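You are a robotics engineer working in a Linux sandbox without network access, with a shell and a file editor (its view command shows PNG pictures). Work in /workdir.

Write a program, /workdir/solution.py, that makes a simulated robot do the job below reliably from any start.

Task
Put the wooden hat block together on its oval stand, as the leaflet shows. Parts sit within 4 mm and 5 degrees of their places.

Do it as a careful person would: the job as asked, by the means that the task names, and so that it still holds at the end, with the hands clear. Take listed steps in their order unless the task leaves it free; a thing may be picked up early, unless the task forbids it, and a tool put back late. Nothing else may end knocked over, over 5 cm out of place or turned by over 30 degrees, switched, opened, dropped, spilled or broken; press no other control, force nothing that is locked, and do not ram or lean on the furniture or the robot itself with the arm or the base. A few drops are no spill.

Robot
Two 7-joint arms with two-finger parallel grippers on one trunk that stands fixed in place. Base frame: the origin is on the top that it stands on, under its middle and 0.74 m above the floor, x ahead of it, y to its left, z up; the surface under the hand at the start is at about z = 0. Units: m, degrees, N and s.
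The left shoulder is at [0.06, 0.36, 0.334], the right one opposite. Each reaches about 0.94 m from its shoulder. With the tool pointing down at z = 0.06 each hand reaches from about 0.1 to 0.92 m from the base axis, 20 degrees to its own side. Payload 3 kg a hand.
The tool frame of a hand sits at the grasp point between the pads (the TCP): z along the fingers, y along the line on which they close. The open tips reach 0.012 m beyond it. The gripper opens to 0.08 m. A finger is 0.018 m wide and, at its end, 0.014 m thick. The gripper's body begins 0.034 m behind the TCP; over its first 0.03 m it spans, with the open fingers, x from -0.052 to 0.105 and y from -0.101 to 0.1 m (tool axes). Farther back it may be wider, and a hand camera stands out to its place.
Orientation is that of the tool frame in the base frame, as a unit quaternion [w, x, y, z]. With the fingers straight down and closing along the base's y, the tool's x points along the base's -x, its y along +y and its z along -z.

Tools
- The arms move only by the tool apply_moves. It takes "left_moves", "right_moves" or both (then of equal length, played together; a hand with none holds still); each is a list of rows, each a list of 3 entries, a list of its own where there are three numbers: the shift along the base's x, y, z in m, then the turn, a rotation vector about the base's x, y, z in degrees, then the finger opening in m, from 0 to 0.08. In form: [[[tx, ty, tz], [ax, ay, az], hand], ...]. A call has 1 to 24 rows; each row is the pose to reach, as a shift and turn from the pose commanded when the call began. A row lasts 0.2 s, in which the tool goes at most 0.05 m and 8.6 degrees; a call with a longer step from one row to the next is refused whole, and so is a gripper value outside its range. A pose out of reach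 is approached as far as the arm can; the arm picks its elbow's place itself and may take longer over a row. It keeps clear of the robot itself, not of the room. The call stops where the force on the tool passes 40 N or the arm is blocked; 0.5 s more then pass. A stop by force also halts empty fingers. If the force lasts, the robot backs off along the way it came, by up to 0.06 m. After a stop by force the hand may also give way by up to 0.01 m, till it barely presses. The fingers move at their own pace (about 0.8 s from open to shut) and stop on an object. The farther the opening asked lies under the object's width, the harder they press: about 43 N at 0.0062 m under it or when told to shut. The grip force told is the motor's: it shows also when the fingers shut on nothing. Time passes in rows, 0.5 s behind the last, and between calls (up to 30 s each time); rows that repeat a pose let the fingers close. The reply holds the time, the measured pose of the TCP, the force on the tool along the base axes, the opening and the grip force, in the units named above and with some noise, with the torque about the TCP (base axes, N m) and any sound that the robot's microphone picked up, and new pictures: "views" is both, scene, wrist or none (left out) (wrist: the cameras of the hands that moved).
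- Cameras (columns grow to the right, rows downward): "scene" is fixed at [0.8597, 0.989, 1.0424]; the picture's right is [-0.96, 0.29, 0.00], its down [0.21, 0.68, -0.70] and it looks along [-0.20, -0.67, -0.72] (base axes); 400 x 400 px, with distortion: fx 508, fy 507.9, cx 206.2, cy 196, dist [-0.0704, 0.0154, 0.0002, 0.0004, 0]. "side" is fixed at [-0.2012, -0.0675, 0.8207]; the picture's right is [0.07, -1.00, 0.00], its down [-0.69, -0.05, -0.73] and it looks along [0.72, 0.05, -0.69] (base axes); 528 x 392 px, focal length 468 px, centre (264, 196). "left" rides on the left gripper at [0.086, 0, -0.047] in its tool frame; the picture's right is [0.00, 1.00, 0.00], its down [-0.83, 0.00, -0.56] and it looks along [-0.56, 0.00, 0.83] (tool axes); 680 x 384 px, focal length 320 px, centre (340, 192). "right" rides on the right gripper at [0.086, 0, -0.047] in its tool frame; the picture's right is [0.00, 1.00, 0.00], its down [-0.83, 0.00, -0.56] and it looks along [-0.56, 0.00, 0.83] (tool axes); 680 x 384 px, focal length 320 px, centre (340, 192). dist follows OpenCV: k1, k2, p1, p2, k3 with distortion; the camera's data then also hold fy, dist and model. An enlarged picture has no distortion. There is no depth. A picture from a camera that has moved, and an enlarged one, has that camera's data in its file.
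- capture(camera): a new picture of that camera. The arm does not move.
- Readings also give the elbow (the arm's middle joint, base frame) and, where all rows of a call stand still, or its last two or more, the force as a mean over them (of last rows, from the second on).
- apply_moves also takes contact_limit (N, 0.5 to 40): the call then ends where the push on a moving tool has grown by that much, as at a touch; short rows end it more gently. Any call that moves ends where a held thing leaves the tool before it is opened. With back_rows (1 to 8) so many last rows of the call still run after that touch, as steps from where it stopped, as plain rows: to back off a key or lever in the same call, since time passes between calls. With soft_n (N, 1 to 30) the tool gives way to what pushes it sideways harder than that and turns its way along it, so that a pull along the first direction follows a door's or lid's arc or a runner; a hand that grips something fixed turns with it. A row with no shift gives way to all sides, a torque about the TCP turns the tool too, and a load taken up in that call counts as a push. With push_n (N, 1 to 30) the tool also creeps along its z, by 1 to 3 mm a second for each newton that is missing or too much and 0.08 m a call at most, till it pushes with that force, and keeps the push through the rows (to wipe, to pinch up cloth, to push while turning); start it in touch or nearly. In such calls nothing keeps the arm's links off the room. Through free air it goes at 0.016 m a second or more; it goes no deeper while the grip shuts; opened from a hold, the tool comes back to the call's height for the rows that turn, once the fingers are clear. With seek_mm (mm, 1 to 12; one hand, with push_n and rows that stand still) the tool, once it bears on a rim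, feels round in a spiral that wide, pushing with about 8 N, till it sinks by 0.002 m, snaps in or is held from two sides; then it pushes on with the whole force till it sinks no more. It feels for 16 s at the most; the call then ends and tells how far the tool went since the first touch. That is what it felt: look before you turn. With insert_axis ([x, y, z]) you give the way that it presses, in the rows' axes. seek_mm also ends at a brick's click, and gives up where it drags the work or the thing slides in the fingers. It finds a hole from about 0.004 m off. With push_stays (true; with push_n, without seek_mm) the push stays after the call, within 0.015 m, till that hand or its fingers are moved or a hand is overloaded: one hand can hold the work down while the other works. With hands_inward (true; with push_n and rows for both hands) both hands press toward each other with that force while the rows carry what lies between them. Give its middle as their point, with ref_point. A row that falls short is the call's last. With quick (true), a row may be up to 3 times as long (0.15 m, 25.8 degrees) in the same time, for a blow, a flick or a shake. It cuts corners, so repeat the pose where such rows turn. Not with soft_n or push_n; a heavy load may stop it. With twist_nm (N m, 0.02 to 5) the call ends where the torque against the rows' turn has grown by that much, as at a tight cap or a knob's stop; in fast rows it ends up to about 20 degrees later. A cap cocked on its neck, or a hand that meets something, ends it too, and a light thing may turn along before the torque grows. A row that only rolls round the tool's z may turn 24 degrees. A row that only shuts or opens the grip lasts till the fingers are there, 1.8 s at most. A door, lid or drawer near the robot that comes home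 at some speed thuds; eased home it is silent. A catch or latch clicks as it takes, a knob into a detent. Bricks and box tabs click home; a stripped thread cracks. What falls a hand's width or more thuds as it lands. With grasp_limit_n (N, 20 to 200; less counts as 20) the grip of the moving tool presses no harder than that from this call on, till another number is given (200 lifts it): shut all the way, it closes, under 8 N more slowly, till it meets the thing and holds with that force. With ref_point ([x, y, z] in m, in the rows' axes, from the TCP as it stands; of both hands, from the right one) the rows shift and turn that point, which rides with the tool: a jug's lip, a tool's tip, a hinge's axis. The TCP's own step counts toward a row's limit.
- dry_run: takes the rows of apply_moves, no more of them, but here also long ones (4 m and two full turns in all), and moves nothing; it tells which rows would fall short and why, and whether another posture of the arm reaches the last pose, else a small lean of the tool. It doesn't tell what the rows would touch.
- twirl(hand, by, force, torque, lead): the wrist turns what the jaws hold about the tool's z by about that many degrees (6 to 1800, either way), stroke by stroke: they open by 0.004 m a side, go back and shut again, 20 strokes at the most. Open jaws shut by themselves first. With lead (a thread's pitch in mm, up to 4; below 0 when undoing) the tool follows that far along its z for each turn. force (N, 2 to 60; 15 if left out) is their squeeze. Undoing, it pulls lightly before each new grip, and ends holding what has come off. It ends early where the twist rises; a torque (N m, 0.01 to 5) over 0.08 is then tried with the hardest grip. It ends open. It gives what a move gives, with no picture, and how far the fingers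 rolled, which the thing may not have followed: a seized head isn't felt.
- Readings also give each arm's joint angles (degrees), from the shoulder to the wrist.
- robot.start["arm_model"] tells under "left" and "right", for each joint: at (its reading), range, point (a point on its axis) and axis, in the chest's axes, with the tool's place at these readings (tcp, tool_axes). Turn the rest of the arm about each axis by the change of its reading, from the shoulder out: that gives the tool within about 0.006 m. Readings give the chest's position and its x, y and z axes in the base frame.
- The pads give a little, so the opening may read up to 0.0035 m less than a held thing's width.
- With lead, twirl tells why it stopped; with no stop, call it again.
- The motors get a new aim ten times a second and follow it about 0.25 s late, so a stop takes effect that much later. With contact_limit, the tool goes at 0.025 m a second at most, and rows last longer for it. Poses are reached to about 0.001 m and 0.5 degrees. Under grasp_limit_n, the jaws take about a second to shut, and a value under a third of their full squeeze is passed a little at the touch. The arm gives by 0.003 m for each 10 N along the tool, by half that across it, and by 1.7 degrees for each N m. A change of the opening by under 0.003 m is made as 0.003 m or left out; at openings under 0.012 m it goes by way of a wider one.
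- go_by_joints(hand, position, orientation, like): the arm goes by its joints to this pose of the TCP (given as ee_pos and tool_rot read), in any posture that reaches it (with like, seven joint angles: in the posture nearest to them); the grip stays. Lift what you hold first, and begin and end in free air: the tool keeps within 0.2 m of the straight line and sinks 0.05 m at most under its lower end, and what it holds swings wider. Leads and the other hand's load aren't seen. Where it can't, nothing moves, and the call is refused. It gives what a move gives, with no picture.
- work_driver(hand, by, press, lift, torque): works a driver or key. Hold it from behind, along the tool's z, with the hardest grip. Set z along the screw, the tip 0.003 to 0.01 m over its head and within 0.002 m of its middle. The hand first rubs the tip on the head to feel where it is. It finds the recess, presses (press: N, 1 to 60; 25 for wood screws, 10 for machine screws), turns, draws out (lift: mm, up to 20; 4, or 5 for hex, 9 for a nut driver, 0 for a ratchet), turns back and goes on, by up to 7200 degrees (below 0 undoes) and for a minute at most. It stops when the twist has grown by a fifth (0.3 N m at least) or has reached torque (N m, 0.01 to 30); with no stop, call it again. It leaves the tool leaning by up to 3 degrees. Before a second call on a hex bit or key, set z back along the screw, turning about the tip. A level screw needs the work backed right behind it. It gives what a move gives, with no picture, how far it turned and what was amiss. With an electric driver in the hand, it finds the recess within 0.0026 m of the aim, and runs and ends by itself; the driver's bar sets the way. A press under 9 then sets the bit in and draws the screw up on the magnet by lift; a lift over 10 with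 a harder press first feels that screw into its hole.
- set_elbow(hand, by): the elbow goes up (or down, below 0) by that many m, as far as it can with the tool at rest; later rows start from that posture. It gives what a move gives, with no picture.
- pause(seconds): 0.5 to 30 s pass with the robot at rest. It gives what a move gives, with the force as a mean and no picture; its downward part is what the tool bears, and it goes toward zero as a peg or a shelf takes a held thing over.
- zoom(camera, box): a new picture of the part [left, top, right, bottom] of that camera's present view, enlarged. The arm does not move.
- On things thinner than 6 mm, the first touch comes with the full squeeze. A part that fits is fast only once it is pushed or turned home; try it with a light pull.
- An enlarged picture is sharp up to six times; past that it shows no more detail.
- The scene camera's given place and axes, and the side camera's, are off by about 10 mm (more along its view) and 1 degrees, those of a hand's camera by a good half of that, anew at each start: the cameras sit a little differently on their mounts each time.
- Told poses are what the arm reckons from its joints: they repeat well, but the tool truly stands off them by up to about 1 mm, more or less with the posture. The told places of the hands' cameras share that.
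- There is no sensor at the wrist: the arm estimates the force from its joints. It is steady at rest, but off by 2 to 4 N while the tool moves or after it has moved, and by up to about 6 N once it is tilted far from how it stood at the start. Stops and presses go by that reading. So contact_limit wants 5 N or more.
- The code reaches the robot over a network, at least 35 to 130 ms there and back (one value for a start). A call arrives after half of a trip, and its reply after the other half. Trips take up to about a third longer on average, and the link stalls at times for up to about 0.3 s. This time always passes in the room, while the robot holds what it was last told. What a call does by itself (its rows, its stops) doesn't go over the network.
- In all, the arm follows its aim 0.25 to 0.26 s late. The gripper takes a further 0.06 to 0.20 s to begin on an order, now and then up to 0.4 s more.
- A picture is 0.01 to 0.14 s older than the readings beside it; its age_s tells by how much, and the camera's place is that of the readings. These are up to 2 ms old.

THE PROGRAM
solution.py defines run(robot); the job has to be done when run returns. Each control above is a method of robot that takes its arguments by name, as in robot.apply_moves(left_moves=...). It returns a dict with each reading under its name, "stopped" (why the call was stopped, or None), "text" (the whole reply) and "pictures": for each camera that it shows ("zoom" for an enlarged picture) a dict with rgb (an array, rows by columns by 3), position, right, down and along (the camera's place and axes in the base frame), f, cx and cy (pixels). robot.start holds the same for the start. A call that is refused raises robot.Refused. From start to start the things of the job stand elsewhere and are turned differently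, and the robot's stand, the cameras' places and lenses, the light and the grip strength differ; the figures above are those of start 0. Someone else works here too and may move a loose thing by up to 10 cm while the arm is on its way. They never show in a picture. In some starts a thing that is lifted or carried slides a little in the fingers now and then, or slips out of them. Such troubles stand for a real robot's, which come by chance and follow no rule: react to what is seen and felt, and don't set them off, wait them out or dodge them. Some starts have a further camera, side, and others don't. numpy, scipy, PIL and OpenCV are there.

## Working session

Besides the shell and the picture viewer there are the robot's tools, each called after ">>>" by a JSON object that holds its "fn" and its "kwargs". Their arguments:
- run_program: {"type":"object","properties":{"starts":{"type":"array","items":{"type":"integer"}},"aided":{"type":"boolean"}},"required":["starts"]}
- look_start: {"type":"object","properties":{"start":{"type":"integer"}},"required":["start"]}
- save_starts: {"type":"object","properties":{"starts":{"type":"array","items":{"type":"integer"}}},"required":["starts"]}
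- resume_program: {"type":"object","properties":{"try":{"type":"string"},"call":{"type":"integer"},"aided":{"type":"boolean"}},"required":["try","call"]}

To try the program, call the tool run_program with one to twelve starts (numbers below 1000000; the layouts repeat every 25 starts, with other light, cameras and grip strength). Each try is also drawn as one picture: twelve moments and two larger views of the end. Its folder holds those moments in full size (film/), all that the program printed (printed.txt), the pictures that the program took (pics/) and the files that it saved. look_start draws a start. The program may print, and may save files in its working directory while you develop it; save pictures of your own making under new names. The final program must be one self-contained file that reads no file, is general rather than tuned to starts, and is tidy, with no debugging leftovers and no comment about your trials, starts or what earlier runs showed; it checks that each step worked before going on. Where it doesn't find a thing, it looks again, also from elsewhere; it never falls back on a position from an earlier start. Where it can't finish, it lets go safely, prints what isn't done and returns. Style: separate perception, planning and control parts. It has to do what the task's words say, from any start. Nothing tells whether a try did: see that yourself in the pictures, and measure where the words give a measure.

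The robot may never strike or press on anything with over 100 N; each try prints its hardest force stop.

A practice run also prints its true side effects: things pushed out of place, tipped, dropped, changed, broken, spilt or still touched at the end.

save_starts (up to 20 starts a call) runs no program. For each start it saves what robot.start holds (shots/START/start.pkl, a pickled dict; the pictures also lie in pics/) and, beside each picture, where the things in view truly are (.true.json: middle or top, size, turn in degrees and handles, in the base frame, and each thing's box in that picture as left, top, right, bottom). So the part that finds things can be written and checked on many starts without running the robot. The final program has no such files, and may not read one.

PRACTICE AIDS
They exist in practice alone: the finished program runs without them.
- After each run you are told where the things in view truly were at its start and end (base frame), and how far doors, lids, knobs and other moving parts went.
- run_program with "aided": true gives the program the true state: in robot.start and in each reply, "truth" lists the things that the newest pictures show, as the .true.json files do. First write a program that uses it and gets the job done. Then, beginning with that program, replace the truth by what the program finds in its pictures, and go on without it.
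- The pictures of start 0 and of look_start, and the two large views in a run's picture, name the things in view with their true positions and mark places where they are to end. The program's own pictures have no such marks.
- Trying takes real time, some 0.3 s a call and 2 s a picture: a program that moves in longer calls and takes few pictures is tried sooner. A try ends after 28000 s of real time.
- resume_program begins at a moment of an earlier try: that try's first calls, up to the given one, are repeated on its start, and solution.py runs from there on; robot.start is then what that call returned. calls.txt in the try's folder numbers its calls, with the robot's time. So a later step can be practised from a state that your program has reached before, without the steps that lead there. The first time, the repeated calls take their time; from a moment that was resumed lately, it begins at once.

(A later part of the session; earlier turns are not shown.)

```bash
cd /workdir; ls; wc -l src/* dev/*.py; cat src/a_geometry.py src/b_models.py
```

```text
dev
pics
runs
shots
solution.py
src
start0
v
   131 src/a_geometry.py
   277 src/b_models.py
   164 src/c_perception.py
   230 src/c_search.py
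   105 src/d_planning.py
    65 src/e_control.py
     8 dev/build.py
    26 dev/e1.py
    24 dev/e2.py
    10 dev/e3.py
    17 dev/e4.py
    46 dev/e5.py
    37 dev/e6.py
    18 dev/e7.py
    15 dev/fit1.py
    22 dev/fit2.py
    60 dev/kin0.py
   972 dev/lib.py
    14 dev/mont.py
    13 dev/rec.py
   176 dev/shapes_fit.py
    16 dev/t1.py
    32 dev/t2.py
    19 dev/t3.py
    24 dev/t4.py
    11 dev/t5.py
    19 dev/t6.py
    24 dev/t7.py
    17 dev/t_kin.py
    33 dev/tools.py
    39 dev/xlib.py
  2664 total
import itertools
from dataclasses import dataclass, field
from functools import cached_property

import cv2
import numpy as np
from scipy.linalg import block_diag
from scipy.spatial import ConvexHull
from scipy.spatial.transform import Rotation

# ======================================================================================
# Geometry: poses are 4 x 4 matrices, lengths are in metres and angles in degrees
# ======================================================================================

X, Y, Z = np.eye(3)


def unit(v):
    v = np.asarray(v, float)
    return v / np.maximum(np.linalg.norm(v, axis=-1, keepdims=True), 1e-12)


def pose(position=(0, 0, 0), rotation=None):
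    T = np.eye(4)
    T[:3, 3] = position
    if rotation is not None:
        T[:3, :3] = rotation
    return T


def turn(axis, degrees):
    return pose(rotation=cv2.Rodrigues(np.radians(degrees) * unit(axis))[0])


def inverse(T):
    return pose(-T[:3, :3].T @ T[:3, 3], T[:3, :3].T)


def apply(T, points):
    return np.asarray(points) @ T[:3, :3].T + T[:3, 3]


def shifted(T, shift):
    return pose(shift) @ T


def spun(T, centre, degrees, axis=Z):
    """T turned about an axis through the centre."""
    return pose(centre) @ turn(axis, degrees) @ pose(-centre) @ T


def nudged(T, twist):
    """T shifted by twist[:3] and turned about its own origin by twist[3:] (radians)."""
    return pose(T[:3, 3] + twist[:3], cv2.Rodrigues(np.asarray(twist[3:], float))[0] @ T[:3, :3])


def twist_between(A, B):
    """The twist that nudges A into B."""
    return np.r_[B[:3, 3] - A[:3, 3], Rotation.from_matrix(B[:3, :3] @ A[:3, :3].T).as_rotvec()]


def gap_between(A, B):
    """Distance and angle from one pose to another."""
    twist = twist_between(A, B)
    return np.linalg.norm(twist[:3]), np.degrees(np.linalg.norm(twist[3:]))


def between(A, B, share):
    return nudged(A, share * twist_between(A, B))


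def angle_between(a, b):
    return np.degrees(np.arccos(np.clip(unit(a) @ unit(b), -1, 1)))


def heading(v):
    return np.degrees(np.arctan2(v[1], v[0]))


def box_corners(low, high):
    return np.array(list(itertools.product(*zip(low, high))), float)


def passes_within(eye, points, centre, radius):
    """Which of the lines from the eye to the points come that near to the centre."""
    rays = points - eye
    reach = np.clip(rays @ (centre - eye) / (rays * rays).sum(1), 0, 1)
    return np.linalg.norm(eye + reach[:, None] * rays - centre, axis=1) < radius


class Solid:
    """A convex body, kept as its corners and its faces' planes."""

    def __init__(self, points):
        self.hull = ConvexHull(points)
        self.corners = self.hull.points[self.hull.vertices]
        planes = self.hull.equations
        self.planes = planes[np.unique(planes.round(4), axis=0, return_index=True)[1]]
        self.centre = (self.corners.min(0) + self.corners.max(0)) / 2
        self.radius = np.linalg.norm(self.corners - self.centre, axis=1).max()

    def distance(self, points):
        """How far outside the points lie at least; below zero inside."""
        return (points @ self.planes[:, :3].T + self.planes[:, 3]).max(-1)

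    def hides(self, eye, points, grow=0.0):
        """Which of the sight lines from the eye to the points pass through the body."""
        near = passes_within(eye, points, self.centre, self.radius + max(2 * grow, 0))
        hidden = np.zeros(len(points), bool)
        if near.any():
            height = self.planes[:, :3] @ eye + self.planes[:, 3] - grow
            rate = (points[near] - eye) @ self.planes[:, :3].T
            crossing = -height / np.where(np.abs(rate) < 1e-12, 1e-12, rate)
            enter = np.where(rate <= -1e-12, crossing, 0).max(1)
            leave = np.where(rate > -1e-12, crossing, 1).min(1)
            hidden[near] = np.maximum(enter, 0) < np.minimum(leave, 1)
        return hidden

    def skin(self, spacing):
        """Points all over the surface, about that far apart."""
        points = []
        for a, b, c in self.hull.points[self.hull.simplices]:
            n = int(np.ceil(max(np.linalg.norm(b - a), np.linalg.norm(c - a), np.linalg.norm(c - b)) / spacing * 1.5))
            i, j = np.nonzero(np.add.outer(np.arange(n + 1), np.arange(n + 1)) <= n)
            points.append(a + np.outer(i / n, b - a) + np.outer(j / n, c - a))
        return thinned(np.vstack([self.corners] + points), spacing)


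def thinned(points, spacing):
    return points[np.sort(np.unique(np.round(points / spacing), axis=0, return_index=True)[1])]



# ======================================================================================
# Models: the things of the job and the robot
# ======================================================================================

class Shape:
    """A rigid thing, as convex solids that block and hide, and as edges that can be seen.

    A loft is a stack of closed rings; a mark is a line on a face, with that face's normal.
    """

    def __init__(self, name, lofts, marks=(), rings_per_solid=None, marks_only=False):
        self.name = name
        edges = [] if marks_only else [self._loft_edges(np.array(loft, float)) for loft in lofts]
        for line, normal in marks:
            edges.append((np.stack([line[:-1], line[1:]], 1), np.tile(normal, (len(line) - 1, 2, 1))))
        self.ends, self.normals = (np.concatenate(column) for column in zip(*edges))
        bend = (self.normals[:, 0] * self.normals[:, 1]).sum(1)
        self.sharp = bend < 0.6
        self.sharp[len(bend) - sum(len(line) - 1 for line, _ in marks):] = True
        self.solids = []
        for loft in lofts:
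            step = rings_per_solid or len(loft)
            self.solids += [Solid(np.vstack(loft[i:i + step + 1])) for i in range(0, len(loft) - 1, step)]
        self.corners = np.vstack([solid.corners for solid in self.solids])
        self.core = np.array([solid.corners.mean(0) for solid in self.solids])
        self.low, self.high = self.corners.min(0), self.corners.max(0)
        self.middle = (self.low + self.high) / 2

    @staticmethod
    def _loft_edges(rings):
        beside = np.roll(rings, -1, 1)
        centres = rings.mean(1, keepdims=True)
        faces = unit(np.cross(beside[1:] - rings[:-1], rings[1:] - beside[:-1]))
        faces *= np.sign((faces * (rings[:-1] - centres[:-1])).sum())
        caps = unit(np.cross(rings - centres, beside - centres).sum(1, keepdims=True))
        caps *= np.sign((caps[0] * (centres[1] - centres[0])).sum())
        layers = np.concatenate([np.broadcast_to(-caps[:1], rings[:1].shape), faces,
                                 np.broadcast_to(caps[-1:], rings[:1].shape)])
        ends = [np.stack([rings[:-1], rings[1:]], 2), np.stack([rings, beside], 2)]
        normals = [np.stack([faces, np.roll(faces, 1, 1)], 2), np.stack([layers[:-1], layers[1:]], 2)]
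        return tuple(np.concatenate([a.reshape(-1, 2, 3) for a in pair]) for pair in (ends, normals))

    def distance(self, points):
        return np.min([solid.distance(points) for solid in self.solids], 0)

    def hides(self, eye, points, grow):
        hidden = np.zeros(len(points), bool)
        if passes_within(eye, points, self.middle, np.linalg.norm(self.high - self.middle)).any():
            for solid in self.solids:
                hidden |= solid.hides(eye, points, grow)
        return hidden

    @cached_property
    def skin(self):
        return thinned(np.vstack([solid.skin(0.01) for solid in self.solids]), 0.008)


def arc(a, b, z, angles):
    return np.c_[a * np.cos(angles), b * np.sin(angles), np.full(len(angles), z)]


def oval(a, b, z, count):
    return arc(a, b, z, np.arange(count) * 2 * np.pi / count)


def oblong(a, b, z):
    return np.array([[a, b, z], [-a, b, z], [-a, -b, z], [a, -b, z]])


def closed(ring):
    return np.vstack([ring, ring[:1]])


BOARD_TOP = 0.011
STAND_TOP = 0.015
PEG = np.array([0.0635, 0.0784, 0.0])
PEG_TOP = 0.037
BRIM_TOP = 0.030
BRIM_INSIDE = (0.0906, 0.0757)
BRIM_OUTSIDE = (0.1326, 0.1176)
CROWN_TOP = 0.1037
SLOT = (0.036, 0.025)
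KNOB_RADIUS = 0.011

# Where each part's origin, the middle of its foot, lies on the stand.
SEATS = {"brim half": np.array([0.066, 0, 0]), "long crown piece": np.array([0, 0.05, 0]),
         "short crown piece": np.array([0.063, 0, 0]), "key piece": np.zeros(3)}


def crown_levels():
    """Half axes and height of the crown's oval, from its foot up over its shoulder."""
    shoulder = np.linspace(0, np.pi / 2, 8)
    return [(0.0899, 0.0748, 0.0)] + [(0.05 + 0.0399 * c, 0.0361 + 0.0387 * c, CROWN_TOP - 0.0336 * (1 - s))
                                      for c, s in zip(np.cos(shoulder), np.sin(shoulder))]


def long_shape():
    rings = [arc(a, b, z, np.pi / 2 + np.arccos(SLOT[1] / b) * np.linspace(-1, 1, 21)) for a, b, z in crown_levels()]
    return Shape("long crown piece", [np.array(rings) - SEATS["long crown piece"]])


def short_shape():
    rings = [np.vstack([[SLOT[0], -SLOT[1], z], arc(a, b, z, np.arcsin(SLOT[1] / b) * np.linspace(-1, 1, 9)),
                        [SLOT[0], SLOT[1], z]]) for a, b, z in crown_levels()]
    return Shape("short crown piece", [np.array(rings) - SEATS["short crown piece"]])


def key_shape():
    block = [oblong(SLOT[0] - 0.002, SLOT[1] - 0.002, 0), oblong(*SLOT, 0.005), oblong(*SLOT, CROWN_TOP)]
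    knob = [oval(r, r, z, 20) for r, z in ((KNOB_RADIUS, 0.111), (KNOB_RADIUS, 0.122), (KNOB_RADIUS - 0.002, 0.124))]
    return Shape("key piece", [block, knob])


def brim_shape():
    (ia, ib), (oa, ob) = BRIM_INSIDE, BRIM_OUTSIDE
    section = [(ia, ib, 0), (oa, ob, 0), (oa, ob, 0.0116), (ia + 0.002, ib + 0.002, BRIM_TOP), (ia, ib, 0.028)]
    rings = np.stack([arc(*corner, np.linspace(-np.pi / 2, np.pi / 2, 49)) for corner in section], 1)
    holes = []
    for side in (-1, 1):
        normal = unit(Z + 0.46 * unit([0.48, 0.88 * side, 0]))
        rim = closed(oval(0.0044, 0.0044, 0, 12))
        rim[:, 2] = 0.0232 - rim @ normal / normal[2]
        holes.append((rim + PEG * [1, side, 1] - SEATS["brim half"], normal))
    return Shape("brim half", [rings - SEATS["brim half"]], holes, rings_per_solid=4)


def stand_shape():
    plate = [oval(0.1367, 0.1217, z, 72) for z in (0, STAND_TOP)]
    peg = np.array([oval(r, r, z, 12) for r, z in ((0.004, STAND_TOP), (0.004, PEG_TOP - 0.004), (0.002, PEG_TOP))])
    return Shape("stand", [plate] + [peg + PEG * [i, j, 1] for i in (-1, 1) for j in (-1, 1)])


def board_shape():
    felt = closed(oblong(0.4044, 0.1494, BOARD_TOP))
    return Shape("board", [[oblong(0.41, 0.155, z) for z in (0, BOARD_TOP)]], [(felt, Z)], marks_only=True)


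# The leaflet's leaning page, and the ovals printed on it: middle and half axes.
PAGE = pose((0.0955, 0, 0)) @ turn(Y, 63) @ turn(Z, 90)
PRINTED_OVALS = ((0.1257, 0.0673, 0.058, 0.0528), (-0.0255, 0.063, 0.0685, 0.042), (-0.1506, 0.193, 0.0455, 0.0252))


def printed_ovals(scale=1.0):
    return [apply(PAGE, scale * oval(a, b, 0, 24) + [u, v, 0]) for u, v, a, b in PRINTED_OVALS]


def leaflet_shape():
    ends = [[(0.0955, y, 0), (-0.0393, y, 0.2646), (-0.0965, y, 0)] for y in (-0.21, 0.21)]
    plan, hat, stand = printed_ovals()
    lines = [closed(plan), closed(printed_ovals(0.625)[0]), hat[12:], closed(stand)]
    return Shape("leaflet", [ends], [(line, PAGE[:3, 2]) for line in lines], marks_only=True)


BOARD, STAND, LEAFLET = board_shape(), stand_shape(), leaflet_shape()
BRIM, LONG, SHORT, KEY = brim_shape(), long_shape(), short_shape(), key_shape()
LEAFLET_ORDER = (BRIM, BRIM, LONG, LONG, SHORT, SHORT, KEY)

HANDS = ("left", "right")
FULL_OPENING = 0.08
CAMERA_ON_TOOL = pose((0.086, 0, -0.047)) @ turn(Y, -34.25) @ turn(Z, 90)
MAST = Solid(box_corners((-0.1, -0.06, 0), (0.03, 0.06, 0.9)))


def other(hand):
    return HANDS[hand == "left"]


class Gripper:
    """The gripper's surface in the tool frame, as one cloud of points for each convex piece."""

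    FINGER = Solid([(x * half, y, z) for x in (-1, 1) for half, thick, z in
                    ((0.009, 0.0145, 0.012), (0.0105, 0.027, -0.021), (0.0105, 0.027, -0.034))
                    for y in (0, thick)]).skin(0.004)
    BODY = [Solid(corners).skin(0.009) for corners in (
        np.vstack([oblong(0.02, 0.1, -0.034), oblong(0.032, 0.103, -0.06), oblong(0.032, 0.103, -0.1)]),
        box_corners((-0.052, -0.02, -0.075), (-0.03, 0.02, -0.04)),
        box_corners((0.07, -0.016, -0.078), (0.115, 0.016, -0.036)),
        box_corners((0.03, -0.01, -0.1), (0.09, 0.01, -0.06)))]

    @classmethod
    def fingers(cls, opening):
        return [(cls.FINGER + opening / 2 * Y) * [1, side, 1] for side in (-1, 1)]

    @classmethod
    def points(cls, opening):
        return np.vstack(cls.fingers(opening) + cls.BODY)


class Chain:
    """The kinematics of one arm. Every method works on many postures at once."""

    EASY = np.array([0.0, -10.0, 0.0, 130.0, 0.0, 62.0, 0.0])
    RADII = np.array([0.09, 0.085, 0.08, 0.065, 0.058])
    BALL = 1.08 * unit([p for p in itertools.product((-1, 0, 1), repeat=3) if any(p)])

    def __init__(self, model, chest):
        self.zero = np.array(model["at"])
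        self.low, self.high = np.array(model["range"]).T
        self.points = apply(chest, model["point"])
        self.axes = unit(model["axis"]) @ chest[:3, :3].T
        self.tool = chest @ pose(model["tcp"], Rotation.from_matrix(np.array(model["tool_axes"]).T).as_matrix())
        self.shoulder = self.points[0]

    def forward(self, q):
        """The joints' points and axes and the tool's pose."""
        angles = np.radians(np.atleast_2d(q) - self.zero)
        T = np.tile(np.eye(4), (len(angles), 1, 1))
        points, axes = np.empty((2, len(angles), 7, 3))
        for j, (point, axis) in enumerate(zip(self.points, self.axes)):
            points[:, j] = T[:, :3, :3] @ point + T[:, :3, 3]
            axes[:, j] = T[:, :3, :3] @ axis
            K = np.cross(np.eye(3), axis)
            a = angles[:, j, None, None]
            step = np.zeros_like(T)
            step[:, :3, :3] = np.eye(3) + np.sin(a) * K + (1 - np.cos(a)) * (K @ K)
            step[:, :3, 3] = point - step[:, :3, :3] @ point
            step[:, 3, 3] = 1
            T = T @ step
        return points, axes, T @ self.tool

    def links(self, q):
        """Both ends of each link, and the tool's pose."""
        points, _, T = self.forward(q)
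        shoulder, upper, elbow, wrist = points[:, 0], points[:, 2], points[:, 3], points[:, 4]
        tcp, axis = T[:, :3, 3], T[:, :3, 2]
        ends = [(shoulder * [1, 1, 0], shoulder), (shoulder, upper), (elbow + 0.13 * (upper - shoulder), wrist),
                (wrist, tcp - 0.207 * axis), (tcp - 0.22 * axis, tcp - 0.14 * axis)]
        return np.array(ends).transpose(2, 0, 1, 3), T

    def balls(self, q):
        """Centres and radii of balls that cover the moving links."""
        ends = self.links(q)[0][:, 1:]
        return np.linspace(ends[:, :, 0], ends[:, :, 1], 6, axis=2).reshape(len(ends), -1, 3), np.repeat(self.RADII[1:], 6)

    def clouds(self, q, opening):
        """The arm with its gripper in one posture, as a cloud of points for each convex piece."""
        (ends,), (T,) = self.links(q)
        return ([(pair[:, None] + radius * self.BALL).reshape(-1, 3) for pair, radius in zip(ends, self.RADII)]
                + [apply(T, cloud) for cloud in Gripper.fingers(opening) + Gripper.BODY])

    def follow(self, q, goals, rounds=12, ease=0.0):
        """Postures near q that reach the goals, and whether they do."""
        goals = np.reshape(goals, (-1, 4, 4))
        q = np.array(np.broadcast_to(q, (len(goals), 7)), float)
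        for left in range(rounds, -1, -1):
            points, axes, T = self.forward(q)
            spin = Rotation.from_matrix(goals[:, :3, :3] @ T[:, :3, :3].transpose(0, 2, 1)).as_rotvec()
            error = np.c_[goals[:, :3, 3] - T[:, :3, 3], 0.3 * spin]
            if not left:
                return q, np.linalg.norm(error, axis=1) < 0.002
            J = np.concatenate([np.cross(axes, T[:, None, :3, 3] - points), 0.3 * axes], 2)
            pull = np.radians(self.EASY - q) * [0, 0.5, 1, 0, 0.3, 0, 0] * ease * (left > 3)
            error = error - np.einsum("nji,nj->ni", J, pull)
            step = pull + (J @ np.linalg.solve(J.transpose(0, 2, 1) @ J + 2e-4 * np.eye(6), error[..., None]))[..., 0]
            step /= np.maximum(1, np.abs(step).max(1, keepdims=True) / 0.5)
            q = np.clip(q + np.degrees(step), self.low + 4, self.high - 4)

    def postures(self, goals):
        """For each goal the easy, elbow-up posture, and whether it reaches."""
        goals = np.reshape(goals, (-1, 4, 4))
        q = np.tile(self.EASY, (len(goals), 1))
        reach = goals[:, :3, 3] - 0.2 * goals[:, :3, 2] - self.shoulder
        ahead = self.forward(self.EASY)[2][0, :3, 3] - self.shoulder
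        q[:, 0] = np.degrees(np.arctan2(reach[:, 1], reach[:, 0]) - np.arctan2(ahead[1], ahead[0])) * self.axes[0, 2]
        _, axes, T = self.forward(q)
        quats = Rotation.from_matrix(goals[:, :3, :3] @ T[:, :3, :3].transpose(0, 2, 1)).as_quat()
        roll = np.degrees(2 * np.arctan2((quats[:, :3] * axes[:, 6]).sum(1), quats[:, 3]))
        middle = (self.low[6] + self.high[6]) / 2
        q[:, 6] = (roll - middle + 180) % 360 - 180 + middle
        return self.follow(q, goals, rounds=22, ease=0.4)

    def strain(self, q):
        """Zero for postures well inside the joints' ranges, one at a limit or with the arm stretched out."""
        room = np.minimum(q - self.low - [0, 0, 0, 25, 0, 0, 0], self.high - q)
        return np.clip(1 - room / [30, 20, 30, 20, 30, 25, 35], 0, None).max(-1)
```

```bash
cd /workdir; cat src/c_perception.py src/c_search.py
```

```text
# ======================================================================================
# Perception: the models' edges are fitted to the pictures, along with the cameras' mounts
# ======================================================================================

def spread(shift, tilt, rise=None, spin=None):
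    """The covariance of a pose that is unsure by so many metres and degrees."""
    return np.diag(np.r_[shift, shift, shift if rise is None else rise,
                         np.radians([tilt, tilt, tilt if spin is None else spin])] ** 2)


@dataclass(eq=False)
class Estimate:
    """A pose that pictures can correct: of a thing, or the error of a camera. None while it is unknown."""
    shape: Shape = None
    pose: np.ndarray = None


class View:
    """A picture of a hand camera, with the robot's own image marked."""

    def __init__(self, picture, mount, robot_clouds):
        self.f, self.centre = picture["f"], np.array([picture["cx"], picture["cy"]]) - 0.5
        axes = Rotation.from_matrix(np.c_[picture["right"], picture["down"], picture["along"]])
        self.told = pose(picture["position"], axes.as_matrix())
        self.mount, self.error = mount, Estimate(pose=np.eye(4))
        self.rgb = cv2.GaussianBlur(np.float32(picture["rgb"]) / 255, (0, 0), 0.7)
        self.levels = {0.5: cv2.cvtColor(self.rgb, cv2.COLOR_RGB2Lab) * np.float32([1, 1.3, 1.3])}
        self.size = np.array(self.rgb.shape[1::-1])
        self.clear = np.zeros(self.rgb.shape[:2], np.float32)
        self.clear[3:-3, 3:-3] = 1
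        for cloud in robot_clouds:
            local = apply(inverse(self.pose), cloud)
            local = local[local[:, 2] > 0.04]
            if len(local) > 2:
                outline = cv2.convexHull(np.int32(self.pixels(local)))
                cv2.fillConvexPoly(self.clear, outline, 0)
                cv2.polylines(self.clear, [outline], True, 0, int(min(0.008 * self.f / local[:, 2].mean(), 200)) + 1)

    @property
    def pose(self):
        return self.told @ self.mount.pose @ self.error.pose

    def blurred(self, pace):
        """The picture in Lab colours, smooth enough to be sampled every so many pixels."""
        if pace not in self.levels:
            self.levels[pace] = cv2.GaussianBlur(self.levels[0.5], (0, 0), 1.4 * np.sqrt(pace ** 2 - 0.25))
        return self.levels[pace]

    def pixels(self, local):
        return local[..., :2] / np.maximum(local[..., 2:], 1e-3) * self.f + self.centre

    def project(self, points):
        return self.pixels(apply(inverse(self.pose), points))

    @staticmethod
    def sample(image, pixels, how=cv2.INTER_LINEAR):
        grid = np.float32(pixels).reshape(len(pixels), -1, 2)
        return cv2.remap(image, grid, None, how).reshape(pixels.shape[:-1] + image.shape[2:])

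    def shows(self, pixels):
        return self.sample(self.clear, pixels, cv2.INTER_NEAREST) > 0


@dataclass
class Sighting:
    """Points on a thing's edges, and where the nearest edges of one picture lie."""
    view: View
    thing: Estimate
    points: np.ndarray
    across: np.ndarray
    found: np.ndarray
    weights: np.ndarray

    def misses(self):
        return ((self.view.project(apply(self.thing.pose, self.points)) - self.found) * self.across).sum(1)

    def rates(self):
        """How the misses change as the thing, the camera's mount or this one view is nudged."""
        camera, world = self.view.pose, apply(self.thing.pose, self.points)
        local = apply(inverse(camera), world)
        rate = np.c_[self.across, -(self.across * local[:, :2]).sum(1) / local[:, 2]] * self.view.f / local[:, 2:]
        by_camera = -np.c_[rate, np.cross(local, rate)]
        rate = rate @ camera[:3, :3].T
        return {self.thing: np.c_[rate, np.cross(world - self.thing.pose[:3, 3], rate)],
                self.view.mount: by_camera, self.view.error: by_camera}

    def hits(self):
        return self.weights * np.exp(-0.5 * (self.misses() / (0.8 + self.view.f / 1200)) ** 2)


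def edge_points(view, thing, others):
    """Points along the outline and the creases that the view should show, with the edges' directions."""
    shape, eye = thing.shape, view.pose[:3, 3]
    facing = (shape.normals * unit(apply(inverse(thing.pose), eye) - shape.ends.mean(1))[:, None]).sum(2)
    local = apply(inverse(view.pose) @ thing.pose, shape.ends)
    drawn = (facing.prod(1) < 0) | (shape.sharp & (facing.min(1) > 0.12))
    drawn &= local[..., 2].min(1) > 0.025
    ends, runs = shape.ends[drawn], np.diff(view.pixels(local[drawn]), axis=1)[:, 0]
    lengths = np.linalg.norm(runs, axis=1)
    stations = np.arange(2, lengths.sum(), 4 + view.f / 500)
    if not len(stations):
        return np.empty((0, 3)), np.empty((0, 2))
    edge = np.searchsorted(np.cumsum(lengths), stations)
    back = ((np.cumsum(lengths)[edge] - stations) / lengths[edge])[:, None]
    points = ends[edge, 0] * back + ends[edge, 1] * (1 - back)
    world = apply(thing.pose, points)
    seen = np.flatnonzero(view.shows(view.project(world)))
    for blocker in {thing, *others}:
        into = inverse(blocker.pose)
        seen = seen[~blocker.shape.hides(apply(into, eye), apply(into, world[seen]), -0.0006)]
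    return points[seen], unit(runs[edge[seen]])


def sight(view, thing, others, reach):
    """Looks for the thing's edges within so many pixels of where they should be."""
    points, along = edge_points(view, thing, others)
    if len(points) < 3:
        return None
    pixels, across = view.project(apply(thing.pose, points)), along[:, ::-1] * [1, -1]
    pace = max(0.5, reach / 7)
    offsets = np.arange(-reach - 3 * pace, reach + 3.1 * pace, pace)
    line = pixels[:, None] + offsets[:, None] * across[:, None]
    image = view.blurred(round(pace, 1))
    profile = sum(view.sample(image, line + k * along[:, None], cv2.INTER_CUBIC) for k in (-2, -1, 0, 1, 2)) / 5
    slope = np.linalg.norm(profile[:, 2:] - profile[:, :-2], axis=2) * view.shows(line[:, 1:-1])
    before, at, after, offsets = slope[:, :-2], slope[:, 1:-1], slope[:, 2:], offsets[2:-2]
    merit = np.minimum(at, 24 * pace) * (at >= before) * (at > after) * (before * after > 0)
    merit = merit * np.exp(-0.5 * (offsets / (0.7 * reach)) ** 2)
    best = np.arange(len(points)), merit.argmax(1)
    vertex = 0.5 * (before[best] - after[best]) / np.minimum(before[best] - 2 * at[best] + after[best], -1e-6)
    found = pixels + (offsets[best[1]] + pace * np.clip(vertex, -0.5, 0.5))[:, None] * across
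    return Sighting(view, thing, points, across, found, np.clip((at[best] - 1.2) / 4, 0, 1) * (merit[best] > 0))


def sight_all(views, things, others, reach):
    return [s for view in views for thing in things if (s := sight(view, thing, others, reach))]


def adjust(estimates, information, views, things, others, reaches):
    """Moves the estimates till the things' edges lie on those of the pictures; returns what is then known."""
    priors = [estimate.pose for estimate in estimates]
    slots = {estimate: 6 * i + np.arange(6) for i, estimate in enumerate(estimates)}
    for reach in reaches:
        sightings, blur = sight_all(views, things, others, reach), reach / 2.5
        for _ in range(2):
            known = information.copy()
            pull = information @ np.concatenate([twist_between(p, e.pose) for p, e in zip(priors, estimates)])
            for s in sightings:
                misses, rates = s.misses(), {e: rate for e, rate in s.rates().items() if e in slots}
                where, J = np.concatenate([slots[e] for e in rates]), np.hstack(list(rates.values()))
                weights = s.weights / (1 + (misses / blur) ** 2) ** 2 / max(blur, 1.2) ** 2
                known[np.ix_(where, where)] += J.T @ (J * weights[:, None])
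                pull[where] += J.T @ (weights * misses)
            for estimate, twist in zip(estimates, np.linalg.solve(known, -pull).reshape(-1, 6)):
                estimate.pose = nudged(estimate.pose, twist)
    return known


def support(views, thing, others):
    """How many points of the thing's edges the views should show, and the share that they do."""
    hits = np.concatenate([np.empty(0)] + [s.hits() for s in sight_all(views, [thing], others, 3)])
    return len(hits), hits.sum() / max(len(hits), 1)


# ======================================================================================
# Perception: searching the table for the things, and keeping track of them
# ======================================================================================

def tints(view):
    """How yellow and how red each pixel is, whatever its brightness."""
    red, green, blue = np.log(view.rgb + 0.02).transpose(2, 0, 1)
    return np.dstack([(red + green) / 2 - blue, red - green])


def table_tint(views):
    """The commonest tint among the brighter pixels."""
    bright = np.vstack([tints(v)[(v.clear > 0) & (v.rgb[..., 1] > np.median(v.rgb[..., 1])) & (v.rgb[..., 0] < 0.97)]
                        for v in views])
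    counts, edges = np.histogram(bright[:, 0], 60, (-0.15, 0.45))
    peak = edges[np.convolve(counts, np.ones(3), "same").argmax()] + 0.005
    return np.median(bright[np.abs(bright[:, 0] - peak) < 0.02], 0)


def colour_masks(view, table):
    yellow, red = (tints(view) - table).transpose(2, 0, 1)
    wood = (yellow > 0.09) | (red > 0.12)
    dark = wood & (red > 0.7 * yellow)
    felt = (yellow < -0.07) & (yellow > -0.25)
    board = cv2.morphologyEx(np.uint8(wood | felt), cv2.MORPH_CLOSE, np.ones((5, 5))) > 0
    return {"pale": wood & ~dark, "dark": dark, "wood": wood, "board": board, "table": ~wood & (yellow > -0.06),
            "unsure": wood | (view.rgb[..., 0] > 0.97)}


class Volume:
    """The space over the table, in cells, with the pixels that look through each of them."""

    CELL = 0.006
    LOW = np.array([-0.1, -0.9, 0.002])
    COUNTS = (185, 300, 34)

    def __init__(self, views):
        self.views = views
        tables = {mount: table_tint([v for v in views if v.mount is mount]) for mount in {v.mount for v in views}}
        self.masks = [colour_masks(view, tables[view.mount]) for view in views]
        cells = np.float32(self.LOW + self.CELL * np.indices(self.COUNTS).reshape(3, -1).T)
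        self.pixels = [np.float32(view.project(cells)).reshape(self.COUNTS[0], -1, 2) for view in views]

    def evidence(self, colour, known=()):
        """From -1 to 1: how well the pictures agree that a cell has the colour and isn't a known thing."""
        votes = seen = 0
        for view, masks, pixels in zip(self.views, self.masks, self.pixels):
            vote = np.float32(np.where(masks[colour], 1, np.where(masks["unsure"], 0, -4))) * view.clear
            for thing in known:
                for solid in thing.shape.solids:
                    outline = cv2.convexHull(np.int32(view.project(apply(thing.pose, solid.corners)).round()))
                    cv2.fillConvexPoly(vote, outline, 0)
            vote = view.sample(vote, pixels, cv2.INTER_NEAREST)
            votes, seen = votes + vote, seen + (vote != 0)
        return np.clip(votes / (seen + 1), -1, 1).reshape(self.COUNTS)

    @cached_property
    def table_top(self):
        """Which columns of cells stand on the table."""
        bare = cv2.morphologyEx(np.uint8(self.evidence("table")[..., 0] > 0.3), cv2.MORPH_OPEN, np.ones((5, 5)))
        patches = [c for c in cv2.findContours(bare, cv2.RETR_EXTERNAL, cv2.CHAIN_APPROX_SIMPLE)[0]
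                   if cv2.contourArea(c) * self.CELL ** 2 > 0.01]
        if not patches:
            return np.ones(bare.shape, bool)
        return cv2.fillConvexPoly(0 * bare, cv2.convexHull(np.vstack(patches)), 1) > 0

    def index(self, points):
        return np.round(points / self.CELL).astype(int) @ [self.COUNTS[1] * self.COUNTS[2], self.COUNTS[2], 1]


class Pattern:
    """Points that have a thing's colour and points round it that haven't, and the ways it can rest.

    Colour alone can't tell a pose from its twins, which are turned about the vertical by so many degrees.
    """

    def __init__(self, shape, colour, downs=(-Z,), twins=(0,), yaws=range(0, 360, 10), points=None):
        self.shape, self.colour, self.twins, self.yaws = shape, colour, twins, yaws
        self.inside, self.outside = (p[::len(p) // 120 + 1] for p in points or self._filling(shape))
        self.anchor = self.inside[np.linalg.norm(self.inside - self.inside.mean(0), axis=1).argmin()]
        rests = [turn(np.cross(down, -Z) if abs(down[2]) < 1 else X, angle_between(down, -Z)) for down in downs]
        self.rests = [shifted(rest, -apply(rest, shape.corners)[:, 2].min() * Z) for rest in rests]

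    @staticmethod
    def _filling(shape):
        points = np.random.default_rng(0).uniform(shape.low - 0.02, shape.high + 0.02, (6000, 3))
        depth = shape.distance(points)
        return points[depth < -0.003], points[(depth > 0.006) & (depth < 0.016) & (points[:, 2] > 0)]

    def _matches(self, volume, evidence, rest):
        """Scores and poses of the best few places for the thing in one way of resting."""
        level = int(round((apply(rest, self.anchor)[2] - volume.LOW[2]) / volume.CELL))
        spots = np.argwhere((evidence[..., level] > 0.25) & volume.table_top)
        spots = spots[::len(spots) // 2500 + 1]
        spots = np.c_[spots, np.full(len(spots), level)] * volume.CELL
        poses = [turn(Z, yaw) @ rest for yaw in self.yaws]

        def mean(T, points):
            offsets = volume.index((points - self.anchor) @ T[:3, :3].T)
            return evidence.take(volume.index(spots)[:, None] + offsets, mode="clip").mean(1)

        scores = np.array([mean(T, self.inside) - 0.6 * mean(T, self.outside) for T in poses])
        for _ in range(3 if len(spots) else 0):
            yaw, spot = np.unravel_index(scores.argmax(), scores.shape)
            shift = (spots[spot] + volume.LOW - apply(poses[yaw], self.anchor)) * [1, 1, 0]
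            yield scores[yaw, spot], shifted(poses[yaw], shift)
            scores[:, np.linalg.norm(spots - spots[spot], axis=1) < 0.04] = -2

    def proposals(self, volume, evidence, floors):
        matches = [match for rest in self.rests for floor in floors
                   for match in self._matches(volume, evidence, shifted(rest, floor * Z))]
        matches = sorted((match for match in matches if match[0] > 0.25), key=lambda match: -match[0])
        return [spun(T, apply(T, self.inside.mean(0)), yaw) for _, T in matches[:4 + len(floors)] for yaw in self.twins]


def frame_points(a, b):
    """Points along an oblong at about the height of the board."""
    corners = closed(oblong(a, b, 0.009))
    return np.linspace(corners[:-1], corners[1:], 16).reshape(-1, 3)


PATTERNS = {pattern.shape: pattern for pattern in (
    Pattern(BOARD, "board", yaws=range(0, 180, 2), points=(frame_points(0.392, 0.137), frame_points(0.428, 0.173))),
    Pattern(LEAFLET, "wood", yaws=range(0, 360, 3),
            points=(np.vstack(printed_ovals(0.3) + printed_ovals(0.7)), np.vstack(printed_ovals(1.25)))),
    Pattern(STAND, "pale", yaws=range(0, 180, 10)),
    Pattern(BRIM, "dark", (-Z, Z)),
    Pattern(LONG, "pale", (-Z, Y, -Y), twins=(0, 180)),
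    Pattern(SHORT, "pale", (-Z, Y, -Y, X, -X), twins=(0, 90, 180, 270)),
    Pattern(KEY, "pale", (-Z, X, Y), twins=(0, 90, 180, 270)))}


class Scene:
    """Where the things are believed to be, how the cameras sit on the hands, and how sure all that is."""

    ON_TABLE = spread(0.01, 0.05, rise=0.0005, spin=5)
    ANYHOW = spread(0.01, 8)
    VIEW_ERROR = spread(0.0004, 0.06)
    COARSE = (14, 14, 10, 7, 5, 3)

    def __init__(self):
        self.mounts = {hand: Estimate(pose=np.eye(4)) for hand in HANDS}
        self.board, self.leaflet, self.stand = Estimate(BOARD), Estimate(LEAFLET), Estimate(STAND)
        self.parts = [Estimate(shape) for shape in LEAFLET_ORDER]
        self.things = [self.board, self.leaflet, self.stand] + self.parts
        self.slots = {e: 6 * i + np.arange(6) for i, e in enumerate(list(self.mounts.values()) + self.things)}
        self.doubt = block_diag(*[spread(0.006, 0.7)] * len(self.slots))

    def found(self):
        return [thing for thing in self.things if thing.pose is not None]

    def missing(self):
        return [thing for thing in self.things if thing.pose is None]

    def assume(self, thing, T, doubt):
        """Forgets what was known of a thing's pose, and takes it to be T."""
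        thing.pose = T
        self.doubt[self.slots[thing]] = self.doubt[:, self.slots[thing]] = 0
        self.loosen(thing, doubt)

    def loosen(self, thing, doubt):
        self.doubt[np.ix_(self.slots[thing], self.slots[thing])] += doubt

    def correct(self, views, reaches, learn=True):
        """Fits the mounts and all found things to the views."""
        things = self.found()
        estimates = list(self.mounts.values()) + things
        where = np.concatenate([self.slots[e] for e in estimates])
        information = np.linalg.inv(block_diag(self.doubt[np.ix_(where, where)], *[self.VIEW_ERROR] * len(views)))
        known = adjust(estimates + [view.error for view in views], information, views, things, things, reaches)
        if learn:
            self.doubt[np.ix_(where, where)] = np.linalg.inv(known)[:len(where), :len(where)]

    def search(self, views):
        """Finds the missing things: the board first, since it shows how the cameras sit."""
        if self.board.pose is None:
            guesses = self._guesses(Volume(views), [BOARD], [0.0])
            if not guesses:
                return
            self._accept(self.board, max(guesses, key=lambda guess: self._merit(views, guess)), views, self.COARSE)
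        volume = Volume(views)
        for floors, needed in (([0.005], 0.7), ([0.005], 0.65), ([0.005, 0.026, 0.045], 0.6)):
            for shapes in ((STAND, BRIM), (LEAFLET,), (LONG,), (KEY, SHORT)):
                shapes = [shape for shape in shapes if any(thing.shape is shape for thing in self.missing())]
                self._accept_best(views, self._guesses(volume, shapes, floors), needed)
        self.correct(views, (3, 2))

    def _first_doubt(self, shape):
        return self.ON_TABLE if shape in (BOARD, LEAFLET) else self.ANYHOW

    def _guess(self, views, shape, T):
        """A thing of that shape, drawn from T to the pictures' edges."""
        guess = Estimate(shape, T)
        adjust([guess], np.linalg.inv(self._first_doubt(shape)), views, [guess], self.found(), self.COARSE)
        return guess

    def _guesses(self, volume, shapes, floors):
        known = [thing for thing in self.found() if thing is not self.board]
        guesses = []
        for shape in shapes:
            pattern, flat = PATTERNS[shape], shape in (BOARD, LEAFLET)
            proposals = pattern.proposals(volume, volume.evidence(pattern.colour, known), [0.0] if flat else floors)
            guesses += [self._guess(volume.views, shape, T) for T in proposals]
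        return guesses

    def _merit(self, views, guess):
        """The share of a guess's edges that the pictures show; nothing where it runs into another thing."""
        points = apply(guess.pose, np.vstack([guess.shape.skin, guess.shape.core]))
        depths = [thing.shape.distance(apply(inverse(thing.pose), points)).min() for thing in self.found()]
        if min(depths + [points[:, 2].min()]) < -0.005:
            return 0.0
        count, share = support(views, guess, self.found())
        return share * count / (count + 10)

    def _accept_best(self, views, guesses, needed):
        """Accepts guesses one by one, the best first, each judged among the things accepted before."""
        while True:
            wanted = {thing.shape: thing for thing in self.missing()}
            merits = {guess: self._merit(views, guess) for guess in guesses if guess.shape in wanted}
            if max(merits.values(), default=0) < needed:
                return
            best = max(merits, key=merits.get)
            guesses = [guess for guess, merit in merits.items() if merit > 0.4 and guess is not best]
            self._accept(wanted[best.shape], best, views, (7, 5, 3))

    def _accept(self, thing, guess, views, reaches):
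        self.assume(thing, guess.pose, self._first_doubt(thing.shape))
        self.correct(views, reaches, learn=False)
```

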